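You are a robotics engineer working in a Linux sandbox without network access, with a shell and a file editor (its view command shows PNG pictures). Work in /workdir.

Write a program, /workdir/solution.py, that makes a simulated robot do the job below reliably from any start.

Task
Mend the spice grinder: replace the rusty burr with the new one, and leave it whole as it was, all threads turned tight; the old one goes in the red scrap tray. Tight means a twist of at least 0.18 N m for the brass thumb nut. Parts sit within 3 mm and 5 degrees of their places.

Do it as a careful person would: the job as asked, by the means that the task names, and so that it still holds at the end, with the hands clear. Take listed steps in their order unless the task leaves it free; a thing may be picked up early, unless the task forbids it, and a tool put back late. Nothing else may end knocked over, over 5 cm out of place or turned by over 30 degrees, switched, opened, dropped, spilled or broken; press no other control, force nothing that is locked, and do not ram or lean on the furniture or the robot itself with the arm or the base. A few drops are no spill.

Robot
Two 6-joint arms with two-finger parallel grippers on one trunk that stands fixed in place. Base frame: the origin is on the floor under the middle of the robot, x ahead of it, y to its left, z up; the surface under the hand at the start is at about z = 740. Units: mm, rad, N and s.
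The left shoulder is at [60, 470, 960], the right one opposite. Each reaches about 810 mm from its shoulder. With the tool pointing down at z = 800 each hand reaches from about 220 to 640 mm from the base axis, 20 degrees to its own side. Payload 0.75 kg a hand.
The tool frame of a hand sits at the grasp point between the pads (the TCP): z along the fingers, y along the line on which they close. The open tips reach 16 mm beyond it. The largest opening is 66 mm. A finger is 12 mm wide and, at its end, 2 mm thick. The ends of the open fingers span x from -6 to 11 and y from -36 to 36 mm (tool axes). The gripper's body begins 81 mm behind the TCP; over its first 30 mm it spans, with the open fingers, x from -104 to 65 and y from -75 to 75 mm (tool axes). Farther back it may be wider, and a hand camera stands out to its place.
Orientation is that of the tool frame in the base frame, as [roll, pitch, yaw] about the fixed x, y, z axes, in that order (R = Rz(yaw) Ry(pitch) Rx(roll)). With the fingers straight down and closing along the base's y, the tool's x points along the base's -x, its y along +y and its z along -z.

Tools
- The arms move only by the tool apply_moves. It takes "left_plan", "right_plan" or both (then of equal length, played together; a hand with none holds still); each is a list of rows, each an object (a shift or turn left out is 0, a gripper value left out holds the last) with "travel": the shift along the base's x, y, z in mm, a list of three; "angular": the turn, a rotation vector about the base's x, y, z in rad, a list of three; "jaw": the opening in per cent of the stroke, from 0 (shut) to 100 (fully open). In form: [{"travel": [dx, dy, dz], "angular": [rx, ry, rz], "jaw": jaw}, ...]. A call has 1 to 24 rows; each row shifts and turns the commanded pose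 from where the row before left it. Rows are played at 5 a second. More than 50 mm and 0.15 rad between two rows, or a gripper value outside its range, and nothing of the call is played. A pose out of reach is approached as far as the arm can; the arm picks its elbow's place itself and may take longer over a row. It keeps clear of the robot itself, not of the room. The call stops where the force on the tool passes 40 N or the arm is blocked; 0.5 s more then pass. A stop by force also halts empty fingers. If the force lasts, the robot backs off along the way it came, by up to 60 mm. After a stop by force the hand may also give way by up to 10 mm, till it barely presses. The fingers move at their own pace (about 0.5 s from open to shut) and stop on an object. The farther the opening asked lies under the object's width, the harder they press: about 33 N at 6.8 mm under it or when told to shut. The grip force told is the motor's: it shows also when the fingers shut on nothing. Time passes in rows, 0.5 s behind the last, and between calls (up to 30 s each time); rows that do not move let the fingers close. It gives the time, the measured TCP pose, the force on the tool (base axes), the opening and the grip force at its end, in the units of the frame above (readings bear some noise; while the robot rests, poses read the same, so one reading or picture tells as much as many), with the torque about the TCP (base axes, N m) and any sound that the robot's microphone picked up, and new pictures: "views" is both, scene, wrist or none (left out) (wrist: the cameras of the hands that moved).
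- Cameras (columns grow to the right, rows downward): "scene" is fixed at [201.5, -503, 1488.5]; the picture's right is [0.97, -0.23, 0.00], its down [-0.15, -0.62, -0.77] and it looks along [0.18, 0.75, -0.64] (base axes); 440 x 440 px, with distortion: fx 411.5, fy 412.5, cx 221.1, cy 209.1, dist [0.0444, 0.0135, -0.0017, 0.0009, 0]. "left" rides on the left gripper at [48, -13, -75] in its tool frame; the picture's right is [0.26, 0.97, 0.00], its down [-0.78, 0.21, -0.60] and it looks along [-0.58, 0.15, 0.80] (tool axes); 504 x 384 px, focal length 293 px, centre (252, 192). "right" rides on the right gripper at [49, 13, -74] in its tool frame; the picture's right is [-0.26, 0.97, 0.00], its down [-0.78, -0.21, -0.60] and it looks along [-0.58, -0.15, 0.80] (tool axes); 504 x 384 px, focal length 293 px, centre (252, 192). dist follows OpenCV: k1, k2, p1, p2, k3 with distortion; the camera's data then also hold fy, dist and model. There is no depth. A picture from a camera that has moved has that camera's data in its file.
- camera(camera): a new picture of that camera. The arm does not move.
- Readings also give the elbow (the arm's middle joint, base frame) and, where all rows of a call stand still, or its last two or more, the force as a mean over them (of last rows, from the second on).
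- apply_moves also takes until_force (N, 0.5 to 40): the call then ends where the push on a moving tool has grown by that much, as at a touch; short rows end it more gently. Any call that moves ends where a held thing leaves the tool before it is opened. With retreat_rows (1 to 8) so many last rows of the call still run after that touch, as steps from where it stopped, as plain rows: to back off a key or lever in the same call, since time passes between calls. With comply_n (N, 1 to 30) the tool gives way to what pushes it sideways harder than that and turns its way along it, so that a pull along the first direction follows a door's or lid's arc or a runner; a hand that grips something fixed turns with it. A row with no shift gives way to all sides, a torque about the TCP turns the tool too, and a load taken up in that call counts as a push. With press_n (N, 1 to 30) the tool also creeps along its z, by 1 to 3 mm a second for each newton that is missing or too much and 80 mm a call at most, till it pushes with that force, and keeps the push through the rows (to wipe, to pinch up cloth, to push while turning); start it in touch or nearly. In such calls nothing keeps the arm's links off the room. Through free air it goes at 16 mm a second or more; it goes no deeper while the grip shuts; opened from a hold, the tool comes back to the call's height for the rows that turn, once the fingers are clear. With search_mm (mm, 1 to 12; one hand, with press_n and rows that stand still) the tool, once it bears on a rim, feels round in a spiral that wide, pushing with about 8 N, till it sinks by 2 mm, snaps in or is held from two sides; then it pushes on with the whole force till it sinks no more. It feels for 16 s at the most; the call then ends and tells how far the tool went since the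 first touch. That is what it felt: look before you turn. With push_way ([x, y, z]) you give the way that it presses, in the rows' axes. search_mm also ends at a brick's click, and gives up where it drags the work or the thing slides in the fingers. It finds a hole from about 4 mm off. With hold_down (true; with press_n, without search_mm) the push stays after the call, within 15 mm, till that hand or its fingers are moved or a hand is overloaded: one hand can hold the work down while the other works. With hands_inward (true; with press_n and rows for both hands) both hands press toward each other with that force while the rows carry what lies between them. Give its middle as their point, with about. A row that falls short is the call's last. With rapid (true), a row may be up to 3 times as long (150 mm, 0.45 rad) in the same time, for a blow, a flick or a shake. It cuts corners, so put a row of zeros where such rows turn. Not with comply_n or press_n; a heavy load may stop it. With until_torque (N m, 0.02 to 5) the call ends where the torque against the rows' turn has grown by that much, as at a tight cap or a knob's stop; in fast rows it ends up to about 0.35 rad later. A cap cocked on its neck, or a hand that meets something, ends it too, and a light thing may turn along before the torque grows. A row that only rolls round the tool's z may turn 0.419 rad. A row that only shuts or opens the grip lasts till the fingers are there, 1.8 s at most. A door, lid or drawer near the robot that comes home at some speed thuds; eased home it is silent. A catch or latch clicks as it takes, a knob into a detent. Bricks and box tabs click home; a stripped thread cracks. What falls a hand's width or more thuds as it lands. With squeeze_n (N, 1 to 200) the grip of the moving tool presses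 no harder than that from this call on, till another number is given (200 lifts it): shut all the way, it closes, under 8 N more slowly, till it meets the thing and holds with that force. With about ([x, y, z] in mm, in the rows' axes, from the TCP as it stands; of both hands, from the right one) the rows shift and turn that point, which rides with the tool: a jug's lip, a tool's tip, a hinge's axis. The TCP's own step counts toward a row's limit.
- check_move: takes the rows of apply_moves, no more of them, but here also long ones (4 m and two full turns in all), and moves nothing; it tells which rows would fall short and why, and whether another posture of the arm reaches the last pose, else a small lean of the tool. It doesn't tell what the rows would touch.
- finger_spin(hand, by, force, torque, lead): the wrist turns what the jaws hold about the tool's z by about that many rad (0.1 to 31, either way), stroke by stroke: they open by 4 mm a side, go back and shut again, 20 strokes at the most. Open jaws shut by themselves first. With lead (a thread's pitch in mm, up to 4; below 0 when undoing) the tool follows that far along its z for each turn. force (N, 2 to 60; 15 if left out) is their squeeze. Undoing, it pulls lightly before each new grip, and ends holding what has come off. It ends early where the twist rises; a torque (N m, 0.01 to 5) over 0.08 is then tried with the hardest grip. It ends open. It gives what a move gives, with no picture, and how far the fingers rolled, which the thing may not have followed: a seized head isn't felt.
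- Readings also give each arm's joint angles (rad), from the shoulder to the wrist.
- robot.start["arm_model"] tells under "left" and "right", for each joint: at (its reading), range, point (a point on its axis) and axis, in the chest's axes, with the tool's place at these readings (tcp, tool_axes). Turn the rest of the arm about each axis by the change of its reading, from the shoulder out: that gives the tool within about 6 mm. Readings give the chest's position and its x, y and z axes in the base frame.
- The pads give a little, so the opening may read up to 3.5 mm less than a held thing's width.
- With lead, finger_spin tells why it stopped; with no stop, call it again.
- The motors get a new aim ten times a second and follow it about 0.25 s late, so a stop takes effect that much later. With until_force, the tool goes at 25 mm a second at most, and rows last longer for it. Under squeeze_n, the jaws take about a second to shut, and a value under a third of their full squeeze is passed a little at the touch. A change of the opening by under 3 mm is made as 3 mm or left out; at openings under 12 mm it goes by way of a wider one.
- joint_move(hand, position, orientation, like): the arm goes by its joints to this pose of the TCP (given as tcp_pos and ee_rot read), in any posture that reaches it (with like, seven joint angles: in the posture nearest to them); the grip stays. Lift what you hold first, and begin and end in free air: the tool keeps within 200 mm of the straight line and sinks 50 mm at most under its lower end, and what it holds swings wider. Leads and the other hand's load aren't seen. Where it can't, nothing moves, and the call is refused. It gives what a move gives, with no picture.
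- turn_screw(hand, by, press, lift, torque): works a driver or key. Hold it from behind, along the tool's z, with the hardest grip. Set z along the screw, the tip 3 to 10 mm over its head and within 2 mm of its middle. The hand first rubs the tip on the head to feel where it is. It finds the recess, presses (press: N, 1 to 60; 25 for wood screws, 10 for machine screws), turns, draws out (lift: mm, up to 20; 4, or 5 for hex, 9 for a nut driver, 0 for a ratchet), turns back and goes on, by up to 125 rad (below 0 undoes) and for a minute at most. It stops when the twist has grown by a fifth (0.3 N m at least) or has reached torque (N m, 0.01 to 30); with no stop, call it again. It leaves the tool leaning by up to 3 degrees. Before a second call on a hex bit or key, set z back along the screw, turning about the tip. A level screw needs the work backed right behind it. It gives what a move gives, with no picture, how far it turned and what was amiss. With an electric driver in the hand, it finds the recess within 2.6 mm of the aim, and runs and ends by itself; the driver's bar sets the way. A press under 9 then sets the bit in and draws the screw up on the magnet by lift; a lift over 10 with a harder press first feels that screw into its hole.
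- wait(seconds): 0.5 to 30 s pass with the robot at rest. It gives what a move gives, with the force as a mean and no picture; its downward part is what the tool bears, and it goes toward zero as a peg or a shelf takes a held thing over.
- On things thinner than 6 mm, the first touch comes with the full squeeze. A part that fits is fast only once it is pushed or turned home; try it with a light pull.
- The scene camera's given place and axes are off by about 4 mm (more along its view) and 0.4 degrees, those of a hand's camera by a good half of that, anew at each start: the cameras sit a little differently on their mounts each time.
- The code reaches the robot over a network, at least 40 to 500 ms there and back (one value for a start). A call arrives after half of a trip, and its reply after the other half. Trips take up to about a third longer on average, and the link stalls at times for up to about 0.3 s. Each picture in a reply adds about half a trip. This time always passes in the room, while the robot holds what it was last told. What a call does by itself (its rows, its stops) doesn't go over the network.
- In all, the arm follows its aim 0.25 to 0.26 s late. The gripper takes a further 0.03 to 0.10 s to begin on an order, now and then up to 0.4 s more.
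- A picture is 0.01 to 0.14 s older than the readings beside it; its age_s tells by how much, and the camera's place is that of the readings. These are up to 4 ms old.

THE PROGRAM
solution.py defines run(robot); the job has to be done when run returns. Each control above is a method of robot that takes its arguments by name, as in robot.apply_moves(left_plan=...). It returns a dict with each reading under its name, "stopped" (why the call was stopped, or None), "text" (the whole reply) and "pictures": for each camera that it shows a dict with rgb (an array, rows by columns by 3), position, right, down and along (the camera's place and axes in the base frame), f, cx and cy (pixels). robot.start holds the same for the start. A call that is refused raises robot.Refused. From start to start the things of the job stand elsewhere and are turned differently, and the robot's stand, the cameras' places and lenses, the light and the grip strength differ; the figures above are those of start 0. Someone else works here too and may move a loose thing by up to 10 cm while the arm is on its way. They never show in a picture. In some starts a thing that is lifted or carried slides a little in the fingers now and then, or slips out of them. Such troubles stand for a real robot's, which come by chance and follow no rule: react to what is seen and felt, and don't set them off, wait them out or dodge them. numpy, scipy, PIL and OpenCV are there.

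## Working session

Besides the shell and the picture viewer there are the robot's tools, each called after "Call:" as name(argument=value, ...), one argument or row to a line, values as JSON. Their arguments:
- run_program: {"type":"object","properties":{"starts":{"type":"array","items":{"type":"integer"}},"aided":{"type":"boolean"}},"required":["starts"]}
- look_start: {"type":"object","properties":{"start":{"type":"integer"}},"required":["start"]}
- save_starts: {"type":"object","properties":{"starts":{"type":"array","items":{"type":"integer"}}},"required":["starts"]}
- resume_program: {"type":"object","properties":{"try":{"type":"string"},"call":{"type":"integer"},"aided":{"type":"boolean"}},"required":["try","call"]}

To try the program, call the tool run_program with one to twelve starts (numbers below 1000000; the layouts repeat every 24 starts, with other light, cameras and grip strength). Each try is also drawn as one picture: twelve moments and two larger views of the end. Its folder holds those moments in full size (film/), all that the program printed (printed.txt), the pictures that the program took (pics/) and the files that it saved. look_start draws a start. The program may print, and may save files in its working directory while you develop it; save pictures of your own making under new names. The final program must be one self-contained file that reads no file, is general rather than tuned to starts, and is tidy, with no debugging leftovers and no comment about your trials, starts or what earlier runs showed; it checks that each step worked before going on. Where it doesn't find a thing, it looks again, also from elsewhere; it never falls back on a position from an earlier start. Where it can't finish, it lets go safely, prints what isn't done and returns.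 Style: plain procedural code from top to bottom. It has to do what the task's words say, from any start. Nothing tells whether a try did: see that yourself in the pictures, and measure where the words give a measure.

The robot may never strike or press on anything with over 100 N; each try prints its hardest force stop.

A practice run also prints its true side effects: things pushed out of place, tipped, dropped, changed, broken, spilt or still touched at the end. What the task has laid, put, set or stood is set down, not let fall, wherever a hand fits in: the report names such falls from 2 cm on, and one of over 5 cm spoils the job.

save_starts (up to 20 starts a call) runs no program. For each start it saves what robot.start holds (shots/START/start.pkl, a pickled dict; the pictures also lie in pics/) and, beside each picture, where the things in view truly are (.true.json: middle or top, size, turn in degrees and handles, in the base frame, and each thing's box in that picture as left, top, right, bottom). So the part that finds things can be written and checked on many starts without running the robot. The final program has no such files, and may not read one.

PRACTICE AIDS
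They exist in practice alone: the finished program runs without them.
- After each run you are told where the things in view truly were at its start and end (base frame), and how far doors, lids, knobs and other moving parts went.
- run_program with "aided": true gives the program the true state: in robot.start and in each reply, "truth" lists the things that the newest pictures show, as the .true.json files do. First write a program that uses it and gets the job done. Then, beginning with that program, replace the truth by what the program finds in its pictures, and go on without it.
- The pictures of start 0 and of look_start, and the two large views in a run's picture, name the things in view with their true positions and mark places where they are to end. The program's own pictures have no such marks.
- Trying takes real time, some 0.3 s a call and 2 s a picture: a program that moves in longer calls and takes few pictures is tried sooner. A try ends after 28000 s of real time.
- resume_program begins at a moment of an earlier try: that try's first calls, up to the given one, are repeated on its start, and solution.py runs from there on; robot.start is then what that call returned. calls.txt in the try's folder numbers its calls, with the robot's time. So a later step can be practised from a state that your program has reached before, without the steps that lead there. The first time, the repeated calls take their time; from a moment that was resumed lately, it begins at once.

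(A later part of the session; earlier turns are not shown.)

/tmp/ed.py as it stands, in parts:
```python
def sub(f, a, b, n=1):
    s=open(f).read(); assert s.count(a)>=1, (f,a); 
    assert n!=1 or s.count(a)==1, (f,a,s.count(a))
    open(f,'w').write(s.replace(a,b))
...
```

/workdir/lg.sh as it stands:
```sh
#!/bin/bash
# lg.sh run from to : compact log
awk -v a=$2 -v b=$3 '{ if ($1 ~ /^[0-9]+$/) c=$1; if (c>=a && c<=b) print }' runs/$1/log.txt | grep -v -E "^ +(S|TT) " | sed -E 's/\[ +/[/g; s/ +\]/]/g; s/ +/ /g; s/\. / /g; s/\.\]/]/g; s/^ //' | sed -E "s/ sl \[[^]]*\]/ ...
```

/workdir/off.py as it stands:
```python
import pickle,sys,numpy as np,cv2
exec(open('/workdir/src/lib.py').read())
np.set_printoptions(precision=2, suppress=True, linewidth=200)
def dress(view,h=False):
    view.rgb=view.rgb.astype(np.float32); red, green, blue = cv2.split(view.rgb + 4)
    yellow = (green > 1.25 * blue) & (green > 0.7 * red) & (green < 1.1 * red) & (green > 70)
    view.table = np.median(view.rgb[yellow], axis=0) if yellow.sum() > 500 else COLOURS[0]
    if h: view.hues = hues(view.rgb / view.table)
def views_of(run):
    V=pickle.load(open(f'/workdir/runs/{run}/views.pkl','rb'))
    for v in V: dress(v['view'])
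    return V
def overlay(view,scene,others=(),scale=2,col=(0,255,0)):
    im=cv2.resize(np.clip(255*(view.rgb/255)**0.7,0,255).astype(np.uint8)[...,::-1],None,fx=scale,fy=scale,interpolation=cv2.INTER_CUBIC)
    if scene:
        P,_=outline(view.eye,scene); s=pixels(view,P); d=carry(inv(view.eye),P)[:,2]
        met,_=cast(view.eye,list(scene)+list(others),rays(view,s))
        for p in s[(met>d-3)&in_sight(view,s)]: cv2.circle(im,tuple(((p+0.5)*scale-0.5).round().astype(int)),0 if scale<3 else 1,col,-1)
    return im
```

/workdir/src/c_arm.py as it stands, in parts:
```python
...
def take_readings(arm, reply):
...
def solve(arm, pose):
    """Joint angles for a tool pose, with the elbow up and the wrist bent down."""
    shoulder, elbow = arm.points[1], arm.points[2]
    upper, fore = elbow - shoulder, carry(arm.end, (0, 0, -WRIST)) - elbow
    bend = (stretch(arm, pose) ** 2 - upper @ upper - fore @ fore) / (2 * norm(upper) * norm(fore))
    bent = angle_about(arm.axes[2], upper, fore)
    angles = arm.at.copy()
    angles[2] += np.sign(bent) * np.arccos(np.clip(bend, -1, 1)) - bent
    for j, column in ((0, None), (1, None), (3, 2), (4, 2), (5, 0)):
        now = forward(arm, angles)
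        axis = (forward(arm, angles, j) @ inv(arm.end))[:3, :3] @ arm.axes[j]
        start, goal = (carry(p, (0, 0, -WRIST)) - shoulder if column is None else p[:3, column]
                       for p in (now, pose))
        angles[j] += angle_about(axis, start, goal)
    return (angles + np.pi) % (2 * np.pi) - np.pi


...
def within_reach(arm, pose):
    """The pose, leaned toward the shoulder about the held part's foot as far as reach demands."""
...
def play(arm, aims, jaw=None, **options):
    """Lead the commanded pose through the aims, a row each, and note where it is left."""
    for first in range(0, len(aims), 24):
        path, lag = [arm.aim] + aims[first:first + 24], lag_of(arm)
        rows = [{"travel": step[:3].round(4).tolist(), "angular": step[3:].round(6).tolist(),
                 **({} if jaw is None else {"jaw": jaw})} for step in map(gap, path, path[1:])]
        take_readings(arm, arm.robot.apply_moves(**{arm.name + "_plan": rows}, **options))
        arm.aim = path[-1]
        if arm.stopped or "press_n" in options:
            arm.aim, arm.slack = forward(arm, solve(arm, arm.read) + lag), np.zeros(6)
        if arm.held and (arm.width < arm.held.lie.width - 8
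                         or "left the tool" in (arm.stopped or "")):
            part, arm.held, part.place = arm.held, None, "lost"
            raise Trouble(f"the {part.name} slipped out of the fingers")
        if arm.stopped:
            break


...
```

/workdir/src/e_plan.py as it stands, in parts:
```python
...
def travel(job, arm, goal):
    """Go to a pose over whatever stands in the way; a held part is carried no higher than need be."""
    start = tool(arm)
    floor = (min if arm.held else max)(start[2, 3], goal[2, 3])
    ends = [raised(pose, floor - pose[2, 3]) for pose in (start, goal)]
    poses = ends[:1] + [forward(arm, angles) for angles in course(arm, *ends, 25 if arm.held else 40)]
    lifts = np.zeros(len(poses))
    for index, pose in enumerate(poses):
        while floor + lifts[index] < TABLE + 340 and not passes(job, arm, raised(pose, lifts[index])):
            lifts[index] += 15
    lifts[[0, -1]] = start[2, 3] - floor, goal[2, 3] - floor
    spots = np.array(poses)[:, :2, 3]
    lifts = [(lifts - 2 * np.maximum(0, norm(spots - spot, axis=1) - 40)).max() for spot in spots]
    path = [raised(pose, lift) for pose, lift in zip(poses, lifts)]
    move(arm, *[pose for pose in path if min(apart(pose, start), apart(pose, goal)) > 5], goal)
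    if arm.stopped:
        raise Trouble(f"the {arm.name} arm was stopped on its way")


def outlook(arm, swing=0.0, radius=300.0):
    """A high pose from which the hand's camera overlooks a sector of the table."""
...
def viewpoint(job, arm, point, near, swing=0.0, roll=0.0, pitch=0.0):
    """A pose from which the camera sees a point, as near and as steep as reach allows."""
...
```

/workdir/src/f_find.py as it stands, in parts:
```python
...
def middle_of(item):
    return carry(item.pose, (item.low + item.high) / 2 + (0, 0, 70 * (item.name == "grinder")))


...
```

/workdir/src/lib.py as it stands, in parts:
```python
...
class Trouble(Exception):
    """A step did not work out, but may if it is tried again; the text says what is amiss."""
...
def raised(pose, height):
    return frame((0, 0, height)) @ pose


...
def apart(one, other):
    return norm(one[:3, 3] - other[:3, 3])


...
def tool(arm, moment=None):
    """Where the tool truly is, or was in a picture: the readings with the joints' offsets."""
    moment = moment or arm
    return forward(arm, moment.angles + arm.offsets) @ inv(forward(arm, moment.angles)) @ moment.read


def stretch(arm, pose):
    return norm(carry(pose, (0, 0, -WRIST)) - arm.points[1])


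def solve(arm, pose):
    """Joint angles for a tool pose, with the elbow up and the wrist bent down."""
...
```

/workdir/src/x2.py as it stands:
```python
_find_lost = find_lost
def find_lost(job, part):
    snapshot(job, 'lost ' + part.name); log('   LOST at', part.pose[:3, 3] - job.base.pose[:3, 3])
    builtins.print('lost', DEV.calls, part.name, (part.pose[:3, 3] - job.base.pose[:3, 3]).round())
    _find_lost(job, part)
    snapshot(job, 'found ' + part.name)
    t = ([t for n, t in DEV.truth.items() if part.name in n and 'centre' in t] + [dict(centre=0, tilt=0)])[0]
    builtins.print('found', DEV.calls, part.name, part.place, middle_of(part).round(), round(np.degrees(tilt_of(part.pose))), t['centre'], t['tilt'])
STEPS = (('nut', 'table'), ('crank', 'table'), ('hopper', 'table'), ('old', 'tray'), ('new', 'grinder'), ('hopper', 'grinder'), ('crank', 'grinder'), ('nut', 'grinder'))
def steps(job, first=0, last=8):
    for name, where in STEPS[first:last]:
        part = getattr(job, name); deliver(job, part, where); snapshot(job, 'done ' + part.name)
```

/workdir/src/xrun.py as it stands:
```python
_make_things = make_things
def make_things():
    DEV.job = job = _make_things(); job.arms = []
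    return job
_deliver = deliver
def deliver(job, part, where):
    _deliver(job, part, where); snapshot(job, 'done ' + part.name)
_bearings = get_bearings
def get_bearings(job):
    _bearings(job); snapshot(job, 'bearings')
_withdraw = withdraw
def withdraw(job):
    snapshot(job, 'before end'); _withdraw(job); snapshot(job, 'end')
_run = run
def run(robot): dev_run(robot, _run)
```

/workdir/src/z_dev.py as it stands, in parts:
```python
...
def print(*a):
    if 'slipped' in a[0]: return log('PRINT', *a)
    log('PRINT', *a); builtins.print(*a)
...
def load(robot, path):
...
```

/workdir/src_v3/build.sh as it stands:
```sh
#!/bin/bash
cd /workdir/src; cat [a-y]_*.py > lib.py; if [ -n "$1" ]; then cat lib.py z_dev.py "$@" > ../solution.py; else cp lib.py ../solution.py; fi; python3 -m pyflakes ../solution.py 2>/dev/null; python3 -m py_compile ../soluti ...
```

```bash
cd /workdir; sed -n 30,45p runs/025_start33/calls.txt | cut -c1-300; ./lg.sh 025_start33 1 34 200 | grep -v "stops so far" | head -50; ls runs/025_start33; cat > /tmp/t1.py <<'E'
exec(open('/workdir/off.py').read())
job=pickle.load(open('/workdir/runs/025_start33/state_42.pkl','rb'))
V=views_of('025_start33')
v=V[-1]['view']; arm=job.arms[1]
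arm.angles,arm.read=v.angles,v.read; arm.aim=arm.read
print(arm.angles, tool(arm)[:3,3], job.base.pose[:3,3])
for swing, roll, pitch in [(0, -1.4, 0), (0.7, 0, 0.5), (0, 0, 0), (-0.7, 0, 0.5), (0, 1.4, 0)]:
    pose = viewpoint(job, arm, middle_of(job.base), 150, swing, roll, pitch)
    print(swing,roll,pitch, None if pose is None else (pose[:3,3], solve(arm,pose), stretch(arm,pose)))
E
python3 /tmp/t1.py
```

```text
30 63.5 s apply_moves
31 68.8 s apply_moves
32 69.8 s apply_moves
33 70.8 s apply_moves
34 71.1 s camera
35 73.1 s apply_moves
36 74.1 s apply_moves
37 75.2 s apply_moves
38 80.9 s apply_moves
39 85.7 s apply_moves
40 86.7 s apply_moves
41 87.7 s apply_moves
42 90.2 s apply_moves
43 92.6 s apply_moves
44 98.4 s apply_moves
45 101.4 s apply_moves
1 0.9 l reset_aim/make_arm [283.1 309.1 1182.2] q5 0.62 w 65.9 F [-0.1 0.7 -0.7] M [4 0 -2] 
1 0.9 r make_arm/run [300.6 -470.3 1156] q5 0.01 w 65.9 F [0.4 0 -0.4] M [1 -3 3] sl 0 
2 1.9 r reset_aim/make_arm [300.8 -470.7 1155.1] q5 0.01 w 65.9 F [0.4 0 0.9] M [1 -5 0] 
3 3.9 r travel/use [361.8 -470.3 1124.6] q5 -0.00 w 65.9 F [2.1 -0.2 1.1] M [-1 3 -2] 
4 7.6 l travel/survey [210.1 207.5 1126] q5 0.00 w 65.9 F [0.2 -1.9 1.1] M [2 -1 4] 
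5 8.6 l steady_look/survey [209.9 207.8 1125.6] q5 0.00 w 65.9 F [0.9 -2.2 2.1] M [0 4 4] 
7 11.2 l travel/survey [316.5 321 1129.5] q5 0.00 w 65.9 F [-2.4 0.9 -0.2] M [-2 6 -8] 
8 12.2 l steady_look/survey [316.9 321 1129.4] q5 0.00 w 65.9 F [-2.1 0.6 -1.5] M [4 -1 0] 
10 14.8 l travel/survey [359.4 470.6 1129.7] q5 -0.00 w 65.9 F [-2.6 -0.4 -1.6] M [-2 -2 2] 
11 15.8 l steady_look/survey [359.8 470.7 1129.9] q5 -0.00 w 65.9 F [-1.2 -0.1 -2] M [1 -5 -3] 
13 20.7 r travel/survey [209.4 -211.3 1130.1] q5 0.00 w 65.9 F [-1.3 -0.5 -0.6] M [2 1 -3] 
14 21.6 r steady_look/survey [209.6 -211.1 1130.3] q5 0.00 w 65.9 F [-0.5 -2.1 -2.2] M [3 -2 -2] 
16 24.3 r travel/survey [322 -320.8 1131.1] q5 -0.00 w 65.9 F [-1.6 -0.4 -0.4] M [3 -2 -3] 
17 25.4 r steady_look/survey [322.1 -320.8 1131.2] q5 -0.00 w 65.9 F [-1.3 -1.4 -1.6] M [3 0 -5] 
19 28.0 r travel/survey [358.5 -469.1 1129.1] q5 -0.00 w 65.9 F [-2.1 0.4 -2.1] M [-1 4 -4] 
20 29.0 r steady_look/survey [359 -469.6 1129.2] q5 -0.00 w 65.9 F [-1.6 0.3 -0.7] M [-2 4 -4] 
22 38.0 l travel/look_at [499.2 284.6 1040.8] q5 0.00 w 65.9 F [2.3 -1.3 1] M [0 3 4] 
23 38.9 l steady_look/look_at [499.3 284.5 1040.5] q5 0.00 w 65.9 F [3 -1.4 0.8] M [-1 6 6] 
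fit 24 ['grinder'] share 0.71 moved [0.7 0.2 -0] [-2.5 0 -2.9]
25 45.4 l travel/use [358.7 469.5 1132.6] q5 0.00 w 65.9 F [1.3 0.1 1.9] M [1 -5 3] 
TEXT 26 right hand out of reach, approached as far as the arm can: row 16 (row 16: joint 5 at its end (1 is at the shoulder); short by 6.0 mm and 0.052 rad)
TEXT 27 right hand out of reach, approached as far as the arm can: row 18 (row 18: joint 5 at its end (1 is at the shoulder); short by 4.0 mm and 0.052 rad)
TEXT 28 right hand out of reach, approached as far as the arm can: row 1 (row 1: joint 5 at its end (1 is at the shoulder); short by 6.0 mm and 0.052 rad)
TEXT 30 right hand out of reach, approached as far as the arm can: row 8 (row 8: joint 5 at its end (1 is at the shoulder); short by 1.0 mm and 0.105 rad)
TEXT 31 right hand out of reach, approached as far as the arm can: row 23 (row 23: joint 4 at its end (1 is at the shoulder); short by 4.0 mm and 0.035 rad)
TEXT 32 right hand out of reach, approached as far as the arm can: row 1 (row 1: joint 4 at its end (1 is at the shoulder); short by 5.0 mm and 0.052 rad)
32 69.8 r travel/circle_grinder [388.3 -125.9 1102.5] q5 -1.74 w 65.9 F [-0.4 -1.1 0.3] M [2 7 -1] 
33 70.8 r steady_look/circle_grinder [388.3 -125.7 1102.8] q5 -1.74 w 65.9 F [-1.3 -1 -0.4] M [-1 6 -2] 
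TEXT 35 right hand out of reach, approached as far as the arm can: row 3 (row 3: joint 4 at its end (1 is at the shoulder); short by 10.0 mm and 0.052 rad)
TEXT 36 right hand out of reach, approached as far as the arm can: row 1 (row 1: joint 4 at its end (1 is at the shoulder); short by 20.0 mm and 0.07 rad)
TEXT 37 right hand out of reach, approached as far as the arm can: row 1 (row 1: joint 4 at its end (1 is at the shoulder); short by 24.0 mm and 0.087 rad)
TEXT 39 right hand out of reach, approached as far as the arm can: row 20 (row 20: joint 5 at its end (1 is at the shoulder); short by 30.0 mm and 0.087 rad)
TEXT 40 right hand out of reach, approached as far as the arm can: row 1 (row 1: joint 5 at its end (1 is at the shoulder); short by 14.0 mm and 0.087 rad)
TEXT 41 right hand out of reach, approached as far as the arm can: row 1 (row 1: joint 5 at its end (1 is at the shoulder); short by 9.0 mm and 0.105 rad)
STOP 42 stopped in row 9 (right hand): the force on the tool passed its limit at 48 N (the readings are from after the stop); the commanded pose is now the measured one
calls.txt
film
film.png
log.txt
pics
printed.txt
solution.py
state_42.pkl
state_45.pkl
views.pkl
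[ 0.8  -0.16  2.21  3.05  0.35 -1.74] [ 388.3 -125.7 1102.8] [530.49 285.48 740.  ]
0 -1.4 0 (array([ 458.67,   78.26, 1056.03]), array([ 0.92,  0.7 ,  0.73,  0.08,  0.92, -1.52]), np.float64(584.3762446957072))
0.7 0 0.5 None
0 0 0 (array([433.29, 129.4 , 986.45]), array([ 1.01,  0.84,  0.7 ,  0.  ,  0.8 , -0.  ]), np.float64(586.5790042168734))
-0.7 0 0.5 None
0 1.4 0 (array([ 376.19,  129.62, 1056.03]), array([ 1.1 ,  0.7 ,  0.73, -0.08,  0.92,  1.51]), np.float64(584.3762446957071))
```

```bash
cd /workdir; cat > /tmp/t1.py <<'E'
exec(open('/workdir/off.py').read())
job=pickle.load(open('/workdir/runs/025_start33/state_42.pkl','rb'))
V=views_of('025_start33')
v=[x for x in V if x['call']==21][0]['view']; arm=job.arms[1]
arm.angles,arm.read=v.angles,v.read; arm.aim=arm.read; arm.stopped=None; arm.width=66
print(arm.angles, tool(arm)[:3,3], job.base.pose[:3,3])
pose = viewpoint(job, arm, middle_of(job.base), 150, 0, -1.4, 0)
def play(arm,aims,**k):
    for a in aims: print(a[:3,3], solve(arm,a), round(stretch(arm,a)))
_move=move
def move(arm,*goals,**k):
    for a in goals: print('G',a[:3,3], solve(arm,a), round(stretch(arm,a)))
    _move(arm,*goals,**k)
travel(job,arm,pose)
E
python3 /tmp/t1.py
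```

```text
[-0.   -0.07  1.43  0.01  1.95 -0.  ] [ 359.  -469.6 1129.2] [530.49 285.48 740.  ]
G [ 362.21 -451.94 1129.2 ] [ 0.11 -0.11  1.47 -0.08  1.87  0.14] 487
G [ 365.42 -434.25 1129.19] [ 0.23 -0.13  1.5  -0.18  1.81  0.3 ] 482
G [ 368.63 -416.57 1129.19] [ 0.36 -0.12  1.5  -0.3   1.8   0.47] 481
G [ 371.85 -398.88 1129.19] [ 0.47 -0.08  1.49 -0.42  1.83  0.64] 484
G [ 375.07 -381.2  1129.19] [ 0.57 -0.01  1.45 -0.53  1.9   0.78] 492
G [ 378.3  -363.51 1129.18] [ 0.64  0.09  1.38 -0.62  1.99  0.89] 503
G [ 381.53 -345.82 1129.18] [ 0.69  0.2   1.28 -0.69  2.11  0.98] 519
G [ 384.78 -328.13 1129.17] [ 0.72  0.32  1.15 -0.77  2.24  1.03] 538
G [ 388.05 -310.46 1129.15] [ 0.74  0.46  1.   -0.85  2.39  1.04] 558
G [ 391.36 -292.83 1129.12] [ 0.74  0.62  0.79 -0.97  2.56  0.98] 580
G [ 396.48 -277.23 1129.13] [ 0.72  0.78  0.5  -1.11  2.68  0.93] 599
G [ 397.08 -257.16 1129.75] [-2.41 -1.28  0.31  2.2   2.73  1.26] 605
G [ 385.61 -252.06 1118.9 ] [-2.45 -1.25  0.2   2.49  2.8   1.56] 606
G [ 374.91 -244.47 1110.52] [-2.48 -1.28  0.2   2.84  2.89  1.92] 606
G [ 366.73 -233.64 1105.04] [-2.52 -1.3   0.2  -2.86  2.92  2.49] 606
G [ 361.79 -219.56 1102.25] [-2.55 -1.33  0.2  -2.32  2.87  3.02] 606
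G [ 360.69 -202.44 1101.95] [-2.58 -1.35  0.2  -2.    2.76 -2.97] 606
G [ 363.9  -182.7  1103.83] [-2.61 -1.37  0.2  -1.83  2.63 -2.81] 606
G [ 371.63 -160.79 1107.49] [-2.64 -1.39  0.2  -1.73  2.49 -2.73] 606
G [ 383.81 -137.15 1112.56] [-2.66 -1.4   0.2  -1.67  2.34 -2.69] 606
G [ 400.03 -112.15 1118.66] [-2.67 -1.42  0.2  -1.63  2.18 -2.66] 606
G [ 419.55  -86.05 1125.47] [-2.67 -1.43  0.2  -1.62  2.01 -2.65] 606
G [ 434.36  -66.31 1128.85] [ 0.46  0.89  0.5   1.48  1.85 -2.7 ] 599
G [ 437.44  -48.28 1128.93] [ 0.49  0.86  0.51  1.37  1.76 -2.22] 599
G [ 439.46  -28.5  1128.95] [ 0.53  0.73  0.69  1.26  1.57 -2.24] 588
G [ 442.55  -10.67 1128.96] [ 0.57  0.64  0.81  1.15  1.39 -2.24] 578
G [ 445.71    7.07 1128.96] [ 0.63  0.58  0.86  1.01  1.22 -2.17] 573
G [ 448.92   24.79 1128.95] [ 0.7   0.56  0.85  0.82  1.09 -2.04] 574
G [ 452.19   42.46 1128.94] [ 0.77  0.58  0.76  0.58  1.04 -1.85] 582
G [ 456.03   59.67 1128.94] [ 0.85  0.68  0.55  0.31  1.1  -1.64] 596
G [ 460.39   76.58 1128.91] [ 0.91  0.71  0.51  0.09  1.03 -1.51] 598
G [ 458.67   78.26 1056.03] [ 0.92  0.7   0.73  0.08  0.92 -1.52] 584
[ 359.78 -460.75 1129.34] [ 0.05 -0.09  1.45 -0.04  1.91  0.07] 491
[ 360.9  -451.96 1129.42] [ 0.11 -0.12  1.48 -0.08  1.87  0.14] 486
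[ 362.23 -443.21 1129.49] [ 0.17 -0.13  1.49 -0.13  1.84  0.22] 484
[ 363.69 -434.48 1129.56] [ 0.23 -0.14  1.5  -0.19  1.81  0.31] 481
[ 366.23 -425.43 1127.77] [ 0.3  -0.12  1.51 -0.25  1.81  0.39] 481
[ 368.39 -416.4  1126.71] [ 0.36 -0.12  1.51 -0.31  1.8   0.48] 480
[ 370.9  -407.11 1127.77] [ 0.42 -0.09  1.5  -0.37  1.82  0.56] 483
[ 373.   -397.89 1128.39] [ 0.48 -0.07  1.49 -0.43  1.83  0.64] 484
[ 374.86 -388.75 1128.73] [ 0.53 -0.03  1.46 -0.48  1.87  0.71] 489
[ 376.58 -379.66 1128.92] [ 0.57  0.    1.44 -0.53  1.9   0.78] 493
[ 378.22 -370.63 1128.97] [ 0.61  0.05  1.4  -0.58  1.95  0.84] 499
[ 379.8  -361.63 1128.97] [ 0.65  0.1   1.37 -0.62  1.99  0.9 ] 505
[ 381.35 -352.66 1128.91] [ 0.67  0.15  1.32 -0.66  2.05  0.94] 512
[ 382.88 -343.72 1128.83] [ 0.7   0.21  1.27 -0.7   2.11  0.98] 520
[ 384.41 -334.81 1128.7 ] [ 0.71  0.27  1.21 -0.74  2.18  1.01] 530
[ 385.92 -325.91 1128.57] [ 0.73  0.33  1.15 -0.77  2.24  1.03] 539
[ 387.43 -317.05 1128.41] [ 0.74  0.4   1.07 -0.81  2.32  1.04] 549
[ 388.94 -308.19 1128.25] [ 0.74  0.47  0.99 -0.85  2.39  1.04] 559
[ 389.95 -302.32 1128.12] [ 0.74  0.52  0.93 -0.89  2.45  1.03] 566
[ 390.96 -296.45 1127.99] [ 0.74  0.58  0.86 -0.93  2.5   1.01] 573
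[ 392.58 -291.73 1127.86] [ 0.74  0.63  0.78 -0.98  2.56  0.98] 580
[ 394.64 -287.29 1127.76] [ 0.73  0.67  0.7  -1.01  2.6   0.99] 587
[ 396.63 -282.68 1127.66] [ 0.73  0.72  0.61 -1.04  2.64  0.98] 593
[ 400.03 -279.67 1127.54] [ 0.71  0.79  0.49 -1.12  2.67  0.93] 600
[ 398.78 -276.22 1128.88] [ 0.72  0.76  0.49 -1.01  2.65  1.08] 599
[ 397.89 -272.87 1129.7 ] [ 0.73  0.73  0.5  -0.93  2.62  1.19] 599
[ 397.43 -269.74 1130.51] [ 0.73  0.71  0.5  -0.86  2.6   1.29] 599
[ 397.33 -266.96 1131.06] [ 0.73  0.7   0.5  -0.8   2.58  1.38] 599
[ 398.1  -265.21 1132.02] [ 0.72  0.68  0.49 -0.74  2.56  1.46] 599
[ 398.01 -262.59 1131.74] [ 0.72  0.66  0.5  -0.67  2.54  1.56] 599
[ 398.66 -260.38 1132.57] [ 0.71  0.65  0.49 -0.62  2.53  1.63] 599
[ 393.36 -257.27 1124.32] [ 0.7   0.66  0.5  -0.52  2.56  1.73] 599
[ 387.92 -254.52 1117.27] [ 0.68  0.68  0.5  -0.42  2.59  1.83] 599
[ 384.63 -251.94 1113.72] [ 0.67  0.69  0.5  -0.34  2.61  1.9 ] 599
[ 381.26 -249.47 1110.51] [ 0.66  0.69  0.5  -0.26  2.63  1.98] 599
[ 378.02 -246.93 1108.17] [ 0.65  0.71  0.5  -0.18  2.65  2.05] 599
[ 375.98 -244.19 1106.66] [ 0.64  0.71  0.5  -0.1   2.66  2.12] 599
[ 374.21 -241.66 1105.62] [ 0.62  0.71  0.49 -0.03  2.67  2.18] 599
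[ 371.98 -239.02 1103.6 ] [0.62 0.72 0.5  0.05 2.67 2.25] 599
[ 370.19 -236.45 1102.71] [0.61 0.73 0.49 0.12 2.68 2.31] 599
[ 369.03 -232.86 1101.89] [0.6  0.73 0.49 0.2  2.67 2.38] 599
[ 367.49 -229.11 1100.58] [0.59 0.73 0.5  0.28 2.66 2.45] 599
[ 366.15 -225.57 1099.52] [0.58 0.74 0.5  0.36 2.66 2.52] 599
[ 365.15 -222.05 1099.46] [0.57 0.75 0.5  0.44 2.66 2.59] 599
[ 365.   -216.51 1099.76] [0.56 0.75 0.49 0.53 2.64 2.66] 599
[ 364.68 -210.92 1099.68] [0.55 0.76 0.49 0.63 2.62 2.74] 599
[ 364.12 -205.24 1098.97] [0.54 0.77 0.5  0.73 2.6  2.82] 599
[ 365.42 -198.87 1100.09] [0.53 0.78 0.49 0.8  2.57 2.87] 599
[ 366.34 -192.32 1100.15] [0.52 0.78 0.5  0.88 2.54 2.93] 599
[ 367.45 -185.83 1100.78] [0.51 0.79 0.5  0.96 2.52 2.99] 599
[ 371.51 -175.08 1103.16] [0.49 0.8  0.49 1.04 2.46 3.04] 599
[ 375.15 -163.9  1104.39] [0.48 0.82 0.5  1.13 2.4  3.11] 599
[ 375.38 -163.58 1104.46] [0.48 0.82 0.5  1.13 2.4  3.  ] 599
[ 375.62 -163.26 1104.53] [0.48 0.82 0.5  1.13 2.4  2.9 ] 599
[ 375.85 -162.94 1104.6 ] [0.48 0.82 0.5  1.13 2.4  2.81] 599
[ 376.08 -162.62 1104.67] [0.48 0.82 0.5  1.14 2.4  2.71] 599
[ 376.32 -162.3  1104.74] [0.48 0.82 0.5  1.14 2.39 2.61] 599
[ 376.55 -161.97 1104.82] [0.48 0.82 0.5  1.14 2.39 2.51] 599
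[ 376.77 -161.64 1104.89] [0.48 0.82 0.5  1.14 2.39 2.41] 599
[ 376.17 -161.44 1106.66] [0.48 0.81 0.5  1.14 2.38 2.31] 599
[ 376.29 -161.02 1106.96] [0.48 0.81 0.5  1.14 2.38 2.21] 599
[ 376.44 -160.63 1107.16] [0.48 0.81 0.5  1.14 2.38 2.11] 599
[ 376.62 -160.25 1107.32] [0.48 0.81 0.5  1.15 2.38 2.01] 599
[ 376.81 -159.88 1107.45] [0.48 0.81 0.5  1.15 2.38 1.91] 599
[ 377.01 -159.51 1107.56] [0.48 0.81 0.5  1.15 2.37 1.81] 599
[ 377.22 -159.14 1107.66] [0.48 0.81 0.5  1.16 2.37 1.72] 599
[ 377.42 -158.78 1107.76] [0.48 0.82 0.5  1.16 2.37 1.62] 599
[ 377.62 -158.41 1107.85] [0.48 0.82 0.5  1.16 2.37 1.52] 599
[ 377.82 -158.04 1107.94] [0.48 0.82 0.5  1.16 2.37 1.42] 599
[ 378.03 -157.67 1108.03] [0.48 0.82 0.5  1.16 2.36 1.32] 599
[ 378.23 -157.3  1108.12] [0.48 0.82 0.5  1.17 2.36 1.22] 599
[ 378.43 -156.93 1108.21] [0.48 0.82 0.5  1.17 2.36 1.12] 599
[ 378.62 -156.56 1108.3 ] [0.47 0.82 0.5  1.17 2.36 1.03] 599
[ 378.82 -156.19 1108.39] [0.47 0.82 0.5  1.17 2.36 0.93] 599
[ 379.02 -155.81 1108.49] [0.47 0.82 0.5  1.18 2.35 0.83] 599
[ 379.21 -155.44 1108.58] [0.47 0.82 0.5  1.18 2.35 0.73] 599
[ 379.4  -155.07 1108.67] [0.47 0.82 0.5  1.18 2.35 0.63] 599
[ 379.6  -154.7  1108.76] [0.47 0.82 0.5  1.18 2.35 0.53] 599
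[ 379.79 -154.33 1108.85] [0.47 0.82 0.5  1.19 2.35 0.44] 599
[ 379.98 -153.96 1108.95] [0.47 0.82 0.5  1.19 2.34 0.34] 599
[ 380.17 -153.59 1109.04] [0.47 0.82 0.5  1.19 2.34 0.24] 599
[ 380.36 -153.22 1109.13] [0.47 0.82 0.5  1.19 2.34 0.14] 599
[ 380.55 -152.85 1109.22] [0.47 0.82 0.5  1.19 2.34 0.04] 599
[ 380.74 -152.48 1109.31] [ 0.47  0.82  0.5   1.2   2.33 -0.06] 599
[ 380.93 -152.12 1109.41] [ 0.47  0.82  0.5   1.2   2.33 -0.16] 599
[ 381.12 -151.76 1109.5 ] [ 0.47  0.82  0.5   1.2   2.33 -0.25] 599
[ 381.31 -151.39 1109.58] [ 0.47  0.82  0.5   1.2   2.33 -0.35] 599
[ 381.5  -151.03 1109.67] [ 0.47  0.82  0.5   1.21  2.33 -0.45] 599
[ 381.69 -150.67 1109.76] [ 0.47  0.82  0.5   1.21  2.32 -0.55] 599
[ 381.88 -150.31 1109.85] [ 0.47  0.82  0.5   1.21  2.32 -0.65] 599
[ 382.07 -149.95 1109.93] [ 0.47  0.82  0.5   1.21  2.32 -0.75] 599
[ 382.26 -149.59 1110.02] [ 0.47  0.82  0.5   1.21  2.32 -0.84] 599
[ 382.45 -149.23 1110.1 ] [ 0.47  0.83  0.5   1.22  2.32 -0.94] 599
[ 382.65 -148.88 1110.18] [ 0.47  0.83  0.5   1.22  2.32 -1.04] 599
[ 382.84 -148.52 1110.26] [ 0.47  0.83  0.5   1.22  2.31 -1.14] 599
[ 383.03 -148.16 1110.34] [ 0.47  0.83  0.5   1.22  2.31 -1.24] 599
[ 383.22 -147.8  1110.42] [ 0.47  0.83  0.5   1.23  2.31 -1.34] 599
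[ 383.41 -147.43 1110.49] [ 0.47  0.83  0.5   1.23  2.31 -1.44] 599
[ 383.6  -147.07 1110.57] [ 0.47  0.83  0.5   1.23  2.31 -1.53] 599
[ 383.79 -146.71 1110.65] [ 0.47  0.83  0.5   1.23  2.3  -1.63] 599
[ 383.99 -146.34 1110.72] [ 0.47  0.83  0.5   1.23  2.3  -1.73] 599
[ 384.18 -145.97 1110.79] [ 0.47  0.83  0.5   1.24  2.3  -1.83] 599
[ 384.37 -145.6  1110.86] [ 0.47  0.83  0.5   1.24  2.3  -1.93] 599
[ 384.56 -145.22 1110.93] [ 0.47  0.83  0.5   1.24  2.3  -2.03] 599
[ 384.75 -144.84 1111.01] [ 0.47  0.83  0.5   1.24  2.29 -2.13] 599
[ 384.93 -144.46 1111.07] [ 0.47  0.83  0.5   1.24  2.29 -2.23] 599
[ 385.12 -144.07 1111.14] [ 0.47  0.83  0.5   1.25  2.29 -2.32] 599
[ 385.31 -143.68 1111.21] [ 0.46  0.83  0.5   1.25  2.29 -2.42] 599
[ 385.49 -143.29 1111.28] [ 0.46  0.83  0.5   1.25  2.29 -2.52] 599
[ 385.68 -142.89 1111.35] [ 0.46  0.83  0.5   1.25  2.28 -2.62] 599
[ 385.86 -142.49 1111.42] [ 0.46  0.83  0.5   1.25  2.28 -2.72] 599
[ 386.05 -142.08 1111.49] [ 0.46  0.83  0.5   1.26  2.28 -2.82] 599
[ 386.23 -141.67 1111.56] [ 0.46  0.83  0.5   1.26  2.28 -2.92] 599
[ 386.41 -141.26 1111.62] [ 0.46  0.83  0.51  1.26  2.27 -3.02] 599
[ 387.17 -141.09 1111.42] [ 0.46  0.84  0.5   1.26  2.28 -3.11] 599
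[ 395.5  -128.55 1113.8 ] [ 0.45  0.85  0.5   1.31  2.2  -3.1 ] 599
[ 403.71 -115.88 1115.79] [ 0.45  0.86  0.5   1.37  2.13 -3.07] 599
[ 413.68 -103.09 1119.69] [ 0.45  0.88  0.5   1.41  2.05 -3.07] 599
[ 423.56  -89.96 1122.1 ] [ 0.45  0.89  0.5   1.45  1.97 -3.05] 599
[ 427.33  -85.26 1123.68] [ 0.45  0.89  0.5   1.46  1.95 -2.97] 599
[ 429.68  -78.76 1123.61] [ 0.45  0.89  0.5   1.47  1.91 -2.89] 599
[ 432.65  -73.37 1125.27] [ 0.45  0.9   0.5   1.48  1.89 -2.79] 599
[ 435.85  -67.74 1125.18] [ 0.46  0.9   0.5   1.49  1.85 -2.71] 599
[ 435.39  -64.25 1127.52] [ 0.46  0.89  0.5   1.46  1.84 -2.61] 599
[ 435.45  -61.08 1129.89] [ 0.47  0.88  0.5   1.44  1.82 -2.51] 599
[ 435.69  -57.36 1129.85] [ 0.48  0.87  0.5   1.41  1.8  -2.42] 599
[ 436.03  -53.59 1129.83] [ 0.48  0.86  0.51  1.39  1.78 -2.32] 599
[ 436.58  -50.31 1131.39] [ 0.49  0.85  0.5   1.37  1.76 -2.22] 599
[ 436.3   -38.36 1130.77] [ 0.51  0.78  0.62  1.31  1.66 -2.24] 593
[ 437.07  -28.41 1130.36] [ 0.53  0.72  0.69  1.25  1.57 -2.25] 587
[ 438.44  -19.53 1130.08] [ 0.55  0.67  0.76  1.2   1.48 -2.24] 582
[ 439.86  -10.69 1129.91] [ 0.57  0.63  0.81  1.14  1.39 -2.23] 577
[ 441.38   -1.9  1129.82] [ 0.6   0.6   0.84  1.07  1.31 -2.2 ] 575
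[ 442.91    6.9  1129.78] [ 0.63  0.57  0.86  1.01  1.22 -2.17] 572
[ 444.77   15.88 1132.12] [ 0.66  0.56  0.85  0.91  1.16 -2.1 ] 574
[ 446.39   24.69 1132.29] [ 0.7   0.55  0.85  0.82  1.1  -2.03] 574
[ 448.46   31.36 1130.  ] [ 0.72  0.57  0.81  0.74  1.08 -1.97] 578
[ 450.11   37.74 1128.63] [ 0.75  0.58  0.78  0.65  1.06 -1.9 ] 580
[ 451.51   43.93 1127.82] [ 0.77  0.58  0.76  0.57  1.04 -1.85] 582
[ 452.91   49.72 1127.22] [ 0.8   0.62  0.68  0.49  1.06 -1.78] 588
[ 454.34   55.4  1126.86] [ 0.82  0.65  0.61  0.4   1.09 -1.71] 593
[ 455.98   60.85 1126.66] [ 0.85  0.68  0.55  0.31  1.1  -1.64] 597
[ 457.78   66.38 1126.67] [ 0.87  0.69  0.53  0.23  1.08 -1.6 ] 598
[ 459.61   71.83 1126.69] [ 0.89  0.7   0.51  0.16  1.06 -1.56] 598
[ 461.36   77.32 1126.72] [ 0.91  0.71  0.51  0.09  1.03 -1.52] 599
[ 458.74   78.01 1104.04] [ 0.92  0.69  0.61  0.08  0.98 -1.51] 593
[ 457.56   78.14 1080.69] [ 0.92  0.68  0.68  0.08  0.95 -1.51] 588
[ 457.01   78.89 1052.81] [ 0.93  0.7   0.74  0.08  0.92 -1.51] 584
```

```bash
cd /workdir; grep -c "out of reach" runs/02[0-5]_*/log.txt | grep -v ":0"; grep -h "TEXT" runs/02[3-5]_*/log.txt | grep -v "stops so far" | sed -E 's/[0-9]+(\.[0-9]+)?/N/g' | sort | uniq -c | sort -rn | head -20; python3 - <<'E'
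import pickle,glob
for d in sorted(glob.glob('/workdir/shots/*/start.pkl'),key=lambda s:int(s.split('/')[-2])):
    s=pickle.load(open(d,'rb')); print(d.split('/')[-2],[round(s['arm_model'][a]['at'][1],2) for a in ('left','right')],end='; ')
E
```

```text
runs/021_start4/log.txt:9
runs/023_start17/log.txt:1
runs/023_start18/log.txt:1
runs/025_start27/log.txt:191
runs/025_start29/log.txt:18
runs/025_start33/log.txt:12
runs/025_start35/log.txt:77
    195    TEXT N right hand out of reach, approached as far as the arm can: row N (row N: joint N at its end (N is at the shoulder); short by N mm and N rad)
     53    TEXT N right hand out of reach, approached as far as the arm can: row N (row N: the arm is stretched; short by N mm and N rad)
     37    TEXT N heard: thud
     14    TEXT N left hand out of reach, approached as far as the arm can: row N (row N: joint N at its end (N is at the shoulder); short by N mm and N rad)
     10    TEXT N right hand out of reach, approached as far as the arm can: row N (row N: the arm would meet the robot's body; short by N mm and N rad)
     10    TEXT N right hand out of reach, approached as far as the arm can: row N (row N: joint N, N at its end (N is at the shoulder); short by N mm and N rad)
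      7    TEXT N right hand out of reach, approached as far as the arm can: row N (row N: the arm can't take that pose from this posture; short by N mm and N rad)
      6    TEXT N the left forearm leant on something, up to N N
      6    TEXT N heard: thud, thud
      5    TEXT N left hand out of reach, approached as far as the arm can: row N (row N: the arm would meet the robot's body; short by N mm and N rad)
      5    TEXT N left hand out of reach, approached as far as the arm can: row N (row N: the arm is stretched; short by N mm and N rad)
      2    TEXT N stopped in row N (left hand): the held thing left the tool; the commanded pose is now the measured one
      1    TEXT N left hand out of reach, approached as far as the arm can: row N (row N: joint N, N at its end (N is at the shoulder); short by N mm and N rad)
      1    TEXT N heard: thud, thud, thud
0 [-0.0, 0.42]; 1 [0.19, 0.17]; 2 [-0.03, 0.69]; 3 [-0.21, -0.33]; 4 [0.2, 0.29]; 5 [-0.16, -0.33]; 6 [-0.05, 0.62]; 7 [-0.09, 0.42]; 8 [-0.03, -0.33]; 9 [-0.16, -0.33]; 10 [-0.07, 0.54]; 11 [-0.14, -0.33]; 12 [-0.01, 0.35]; 13 [0.12, 0.37]; 14 [0.0, -0.33]; 15 [-0.05, 0.39]; 16 [0.03, 0.32]; 17 [-0.17, -0.33]; 18 [0.03, 0.19]; 19 [-0.12, -0.33]; 20 [0.26, 0.16]; 21 [0.03, 0.65]; 22 [0.14, 0.26]; 23 [-0.24, 0.78]; 
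```

```bash
cd /workdir; grep -B2 -A2 "out of reach" runs/023_start17/log.txt runs/023_start18/log.txt | cut -c1-260; grep -h "leant" runs/02[3-5]_*/log.txt -l; grep -B1 -A2 "leant" runs/02[34]_*/log.txt | cut -c1-220; grep -m3 -B3 "out of reach" runs/025_start27/log.txt | cut -c1-220
```

```text
runs/023_start17/log.txt- 515  756.9 l reach_for/take [380.  -73.4 787.5] q5 1.70 w 60.8 F [-1.6  6.   0.4] M [1 1 0] sl [ -5   1 -42   4   8 -14] 
runs/023_start17/log.txt- 516  757.9 l settle/reach_for [381.7 -78.6 794.9] q5 1.69 w 60.8 F [-1.3  4.5  0.4] M [-4  2 -1] sl [ -5   2 -48   1  12 -13] 
runs/023_start17/log.txt:   TEXT 517 left hand out of reach, approached as far as the arm can: row 2 (row 2: joint 2 at its end (1 is at the shoulder); short by 7.0 mm and 0.0 rad)
runs/023_start17/log.txt- 517  758.9 l reach_for/take [385.7 -76.8 792.6] q5 1.68 w 60.8 F [-1.7  4.9  1.3] M [1 0 4] sl [ -27   62 -131    0    6  -42] 
runs/023_start17/log.txt- 518  759.6 l steady_look/reach_for [385.8 -76.9 792.7] q5 1.68 w 60.8 F [-1.6  5.   1.4] M [-1  0  5] sl [ -27   62 -130    0    7  -43] 
--
runs/023_start18/log.txt-       fit 214 ['thumb nut'] share 0.30 moved [ 0.6 -3.2 -0.4] [-0.  -0.   6.7]
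runs/023_start18/log.txt-       fit 214 ['thumb nut'] share 0.00 moved [0. 0. 0.] [0. 0. 0.]
runs/023_start18/log.txt:   TEXT 215 left hand out of reach, approached as far as the arm can: row 9 (row 9: the arm would meet the robot's body; short by 7.0 mm and 0.0 rad)
runs/023_start18/log.txt- 215  386.5 l travel/look_at [207.1 182.8 843.8] q5 0.03 w 40.0 F [ 0.5 -0.2  1.1] M [ 4  1 -3] sl [-5 -5 -9 13  1 -9] 
runs/023_start18/log.txt- 216  387.4 l steady_look/look_at [207.  182.8 843.5] q5 0.03 w 40.0 F [0.8 0.2 0.7] M [ 0  1 -3] sl [ -7  -6  -9  15   2 -12] 
runs/025_start35/log.txt
  31   52.3 r steady_look/circle_grinder [ 497.5  -64.5 1071.3] q5 -1.20 w 66.1 F [-3.6 -2.1 -1.4] M [ 2 -2 -2] sl [ -2  -9 -21   7   4   9] 
  33   56.5 r travel/circle_grinder [ 355.   102.3 1010. ] q5 0.00 w 66.1 F [2.1 4.3 0.3] M [-3  1  3] sl [ -2 -42   0  -6  -7   2] 
  34   57.3 r steady_look/circle_grinder [ 355.   102.2 1010.4] q5 0.00 w 66.1 F [2.1 5.4 0.2] M [-8  6 -2] sl [ -1 -41   0  -6  -8   2] 
   TEXT 37 right hand out of reach, approached as far as the arm can: row 15 (row 15: joint 5 at its end (1 is at the shoulder); short by 4.0 mm and 0.052 rad)
   TEXT 38 right hand out of reach, approached as far as the arm can: row 1 (row 1: joint 5 at its end (1 is at the shoulder); short by 3.0 mm and 0.052 rad)
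   TEXT 40 right hand out of reach, approached as far as the arm can: row 10 (row 10: joint 5 at its end (1 is at the shoulder); short by 1.0 mm and 0.087 rad)
```

```bash
cd /workdir/src; cat /tmp/ed.py; grep -n "press_n" [a-y]_*.py; cat > /tmp/p1.py <<'E'
exec(open('/tmp/ed.py').read())
sub('c_arm.py','''    angles = arm.at.copy()
    angles[2] +=''','''    angles = arm.at.copy()
    angles[1] = 0.8                 # leaning forward, so that the arm turns to face the pose
    angles[2] +=''')
sub('c_arm.py','''        take_readings(arm, arm.robot.apply_moves(**{arm.name + "_plan": rows}, **options))
        arm.aim = path[-1]
        if arm.stopped or "press_n" in options:
''','''        reply = arm.robot.apply_moves(**{arm.name + "_plan": rows}, **options)
        take_readings(arm, reply)
        arm.aim, cut_short = path[-1], arm.stopped or "out of reach" in reply["text"]
        if cut_short:
''')
sub('c_arm.py','''        if arm.stopped:
            break


def set_jaw''','''        if cut_short:
            break


def set_jaw''')
sub('e_plan.py','''    ends = [raised(pose, floor - pose[2, 3]) for pose in (start, goal)]
''','''    ends = [within_reach(arm, raised(pose, floor - pose[2, 3])) for pose in (start, goal)]
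''')
sub('e_plan.py','''    if arm.stopped:
        raise Trouble(f"the {arm.name} arm was stopped''','''    if arm.stopped or apart(tool(arm), within_reach(arm, goal)) > 40:
        raise Trouble(f"the {arm.name} arm was stopped''')
E
python3 /tmp/p1.py; ./build.sh x2.py xrun.py; python3 /tmp/t1.py | tail -45; cd ..; ./lg.sh 025_start30 0 9999 220 | grep -n -E "PRINT|LOST|==|STOP|TEXT" | grep -v "stops so far" | cut -c1-200
```

```text
def sub(f, a, b, n=1):
    s=open(f).read(); assert s.count(a)>=1, (f,a); 
    assert n!=1 or s.count(a)==1, (f,a,s.count(a))
    open(f,'w').write(s.replace(a,b))
def cut(f, start, end, new):
    s=open(f).read(); i=s.index(start); j=s.index(end,i+1) if end else len(s)
    open(f,'w').write(s[:i]+new+s[j:])
c_arm.py:122:        if arm.stopped or "press_n" in options:
[ 360.06 -458.14 1129.34] [ 0.03 -0.08  1.44  0.01  1.93 -0.02] 493
[ 361.4  -447.1  1129.43] [ 0.06 -0.08  1.44  0.02  1.91 -0.03] 492
[ 362.91 -436.29 1129.48] [ 0.1  -0.09  1.45  0.02  1.89 -0.05] 492
[ 364.55 -425.62 1129.5 ] [ 0.13 -0.09  1.45  0.02  1.87 -0.06] 491
[ 366.28 -415.08 1129.52] [ 0.16 -0.1   1.45  0.02  1.85 -0.08] 491
[ 368.12 -404.56 1129.52] [ 0.19 -0.1   1.45  0.03  1.83 -0.09] 491
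[ 369.96 -394.05 1129.52] [ 0.23 -0.1   1.45  0.02  1.81 -0.11] 491
[ 373.5  -383.11 1129.26] [ 0.26 -0.09  1.44  0.02  1.79 -0.13] 492
[ 376.58 -373.05 1129.08] [ 0.29 -0.08  1.44  0.02  1.77 -0.14] 493
[ 379.19 -362.76 1128.96] [ 0.32 -0.08  1.43  0.01  1.75 -0.16] 494
[ 381.5  -352.32 1128.89] [ 0.34 -0.07  1.43  0.01  1.73 -0.18] 495
[ 383.63 -341.81 1128.84] [ 0.37 -0.07  1.42  0.01  1.71 -0.2 ] 496
[ 385.65 -331.25 1128.8 ] [ 0.4  -0.06  1.42  0.    1.69 -0.22] 496
[ 387.61 -320.68 1128.77] [ 0.43 -0.06  1.41  0.    1.66 -0.24] 497
[ 389.52 -310.09 1128.75] [ 0.45 -0.05  1.41 -0.    1.64 -0.26] 499
[ 391.41 -299.49 1128.73] [ 0.48 -0.04  1.4  -0.01  1.62 -0.28] 500
[ 393.28 -288.9  1128.7 ] [ 0.5  -0.03  1.39 -0.01  1.6  -0.3 ] 501
[ 395.14 -278.3  1128.68] [ 0.53 -0.02  1.38 -0.01  1.58 -0.33] 502
[ 396.99 -267.71 1128.65] [ 0.55 -0.01  1.38 -0.02  1.56 -0.35] 504
[ 398.84 -257.12 1128.63] [ 0.57 -0.    1.37 -0.02  1.54 -0.38] 505
[ 400.68 -246.53 1128.6 ] [ 0.59  0.01  1.36 -0.03  1.51 -0.4 ] 507
[ 402.53 -235.95 1128.57] [ 0.61  0.02  1.35 -0.03  1.49 -0.43] 508
[ 404.37 -225.37 1128.54] [ 0.63  0.03  1.34 -0.03  1.47 -0.46] 510
[ 406.21 -214.79 1128.5 ] [ 0.65  0.04  1.32 -0.04  1.45 -0.48] 512
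[ 408.05 -204.21 1128.47] [ 0.67  0.06  1.31 -0.04  1.43 -0.51] 514
[ 409.88 -193.64 1128.43] [ 0.69  0.07  1.3  -0.04  1.41 -0.54] 516
[ 411.72 -183.07 1128.39] [ 0.7   0.08  1.29 -0.04  1.38 -0.57] 518
[ 413.56 -172.5  1128.35] [ 0.72  0.1   1.27 -0.05  1.36 -0.6 ] 520
[ 417.23 -151.38 1128.26] [ 0.75  0.13  1.24 -0.05  1.32 -0.66] 525
[ 420.9  -130.27 1128.16] [ 0.78  0.16  1.21 -0.05  1.28 -0.73] 529
[ 424.58 -109.16 1128.06] [ 0.8   0.2   1.18 -0.05  1.24 -0.8 ] 535
[ 427.65  -87.5  1127.91] [ 0.82  0.24  1.14 -0.04  1.2  -0.87] 540
[ 430.96  -66.11 1127.78] [ 0.84  0.28  1.1  -0.04  1.16 -0.94] 546
[ 434.42  -44.88 1127.65] [ 0.86  0.32  1.05 -0.03  1.12 -1.01] 552
[ 437.96  -23.75 1127.53] [ 0.87  0.37  0.99 -0.01  1.09 -1.09] 559
[ 441.57   -2.67 1127.4 ] [ 0.89  0.42  0.93  0.    1.06 -1.17] 566
[ 445.2    18.36 1127.28] [ 0.9   0.48  0.86  0.02  1.03 -1.26] 573
[ 448.86   39.37 1127.15] [ 0.91  0.54  0.77  0.04  1.02 -1.34] 581
[ 450.68   49.87 1127.08] [ 0.91  0.58  0.72  0.05  1.01 -1.38] 585
[ 452.5    60.36 1127.01] [ 0.92  0.62  0.66  0.06  1.01 -1.43] 590
[ 454.25   70.76 1126.81] [ 0.92  0.66  0.59  0.08  1.02 -1.47] 594
[ 456.02   81.18 1126.65] [ 0.93  0.71  0.51  0.09  1.03 -1.51] 599
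[ 455.45   80.36 1104.06] [ 0.93  0.69  0.61  0.09  0.98 -1.52] 593
[ 455.14   79.87 1080.77] [ 0.93  0.68  0.68  0.09  0.95 -1.52] 588
[ 455.34   80.08 1052.91] [ 0.93  0.7   0.74  0.09  0.92 -1.52] 584
56:== bearings: call 68 t 159.3 real 152 cpu 26
156:STOP 168 stopped in row 17 (left hand): the force on the tool changed by as much as was asked; the commanded pose now lies on the row's line, as far along as the tool got
160:== done thumb nut: call 170 t 330.9 real 342 cpu 34
185:== done crank: call 194 t 370.8 real 377 cpu 35
200:STOP 210 stopped in row 15 (left hand): the force on the tool changed by as much as was asked; the commanded pose now lies on the row's line, as far along as the tool got
202:STOP 211 stopped in row 3 (left hand): the force on the tool changed by as much as was asked; the commanded pose now lies on the row's line, as far along as the tool got
207:== done hopper: call 214 t 408.3 real 416 cpu 36
230:STOP 237 stopped in row 16 (left hand): the force on the tool changed by as much as was asked; the commanded pose now lies on the row's line, as far along as the tool got
266:== done rusty burr: call 270 t 499.3 real 486 cpu 39
293:STOP 297 stopped in row 1 (right hand): the held thing left the tool; the commanded pose is now the measured one
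294:PRINT the new burr slipped out of the fingers; trying again
297:== lost new burr: call 299 t 535.9 real 509 cpu 41
298:LOST at [-91.6 -302.7 23.2]
310:== found new burr: call 312 t 562.6 real 530 cpu 45
342:TEXT 344 heard: thud, thud
352:PRINT the fingers did not get round the new burr; trying again
354:== lost new burr: call 354 t 631.5 real 579 cpu 48
355:LOST at [-266.5 -158.9 -0.1]
422:PRINT Giving up: the new burr was not found.
423:PRINT Not done: bringing the new burr to the grinder.
424:PRINT Not done: bringing the hopper to the grinder.
425:PRINT Not done: bringing the crank to the grinder.
426:PRINT Not done: bringing the thumb nut to the grinder.
427:== before end: call 443 t 772.5 real 670 cpu 54
428:== end: call 443 t 772.5 real 670 cpu 54Traceback (most recent call last):
  File "/tmp/t1.py", line 14, in <module>
    travel(job,arm,pose)
    ~~~~~~^^^^^^^^^^^^^^
  File "<string>", line 813, in travel
Trouble: the right arm was stopped on its way
```

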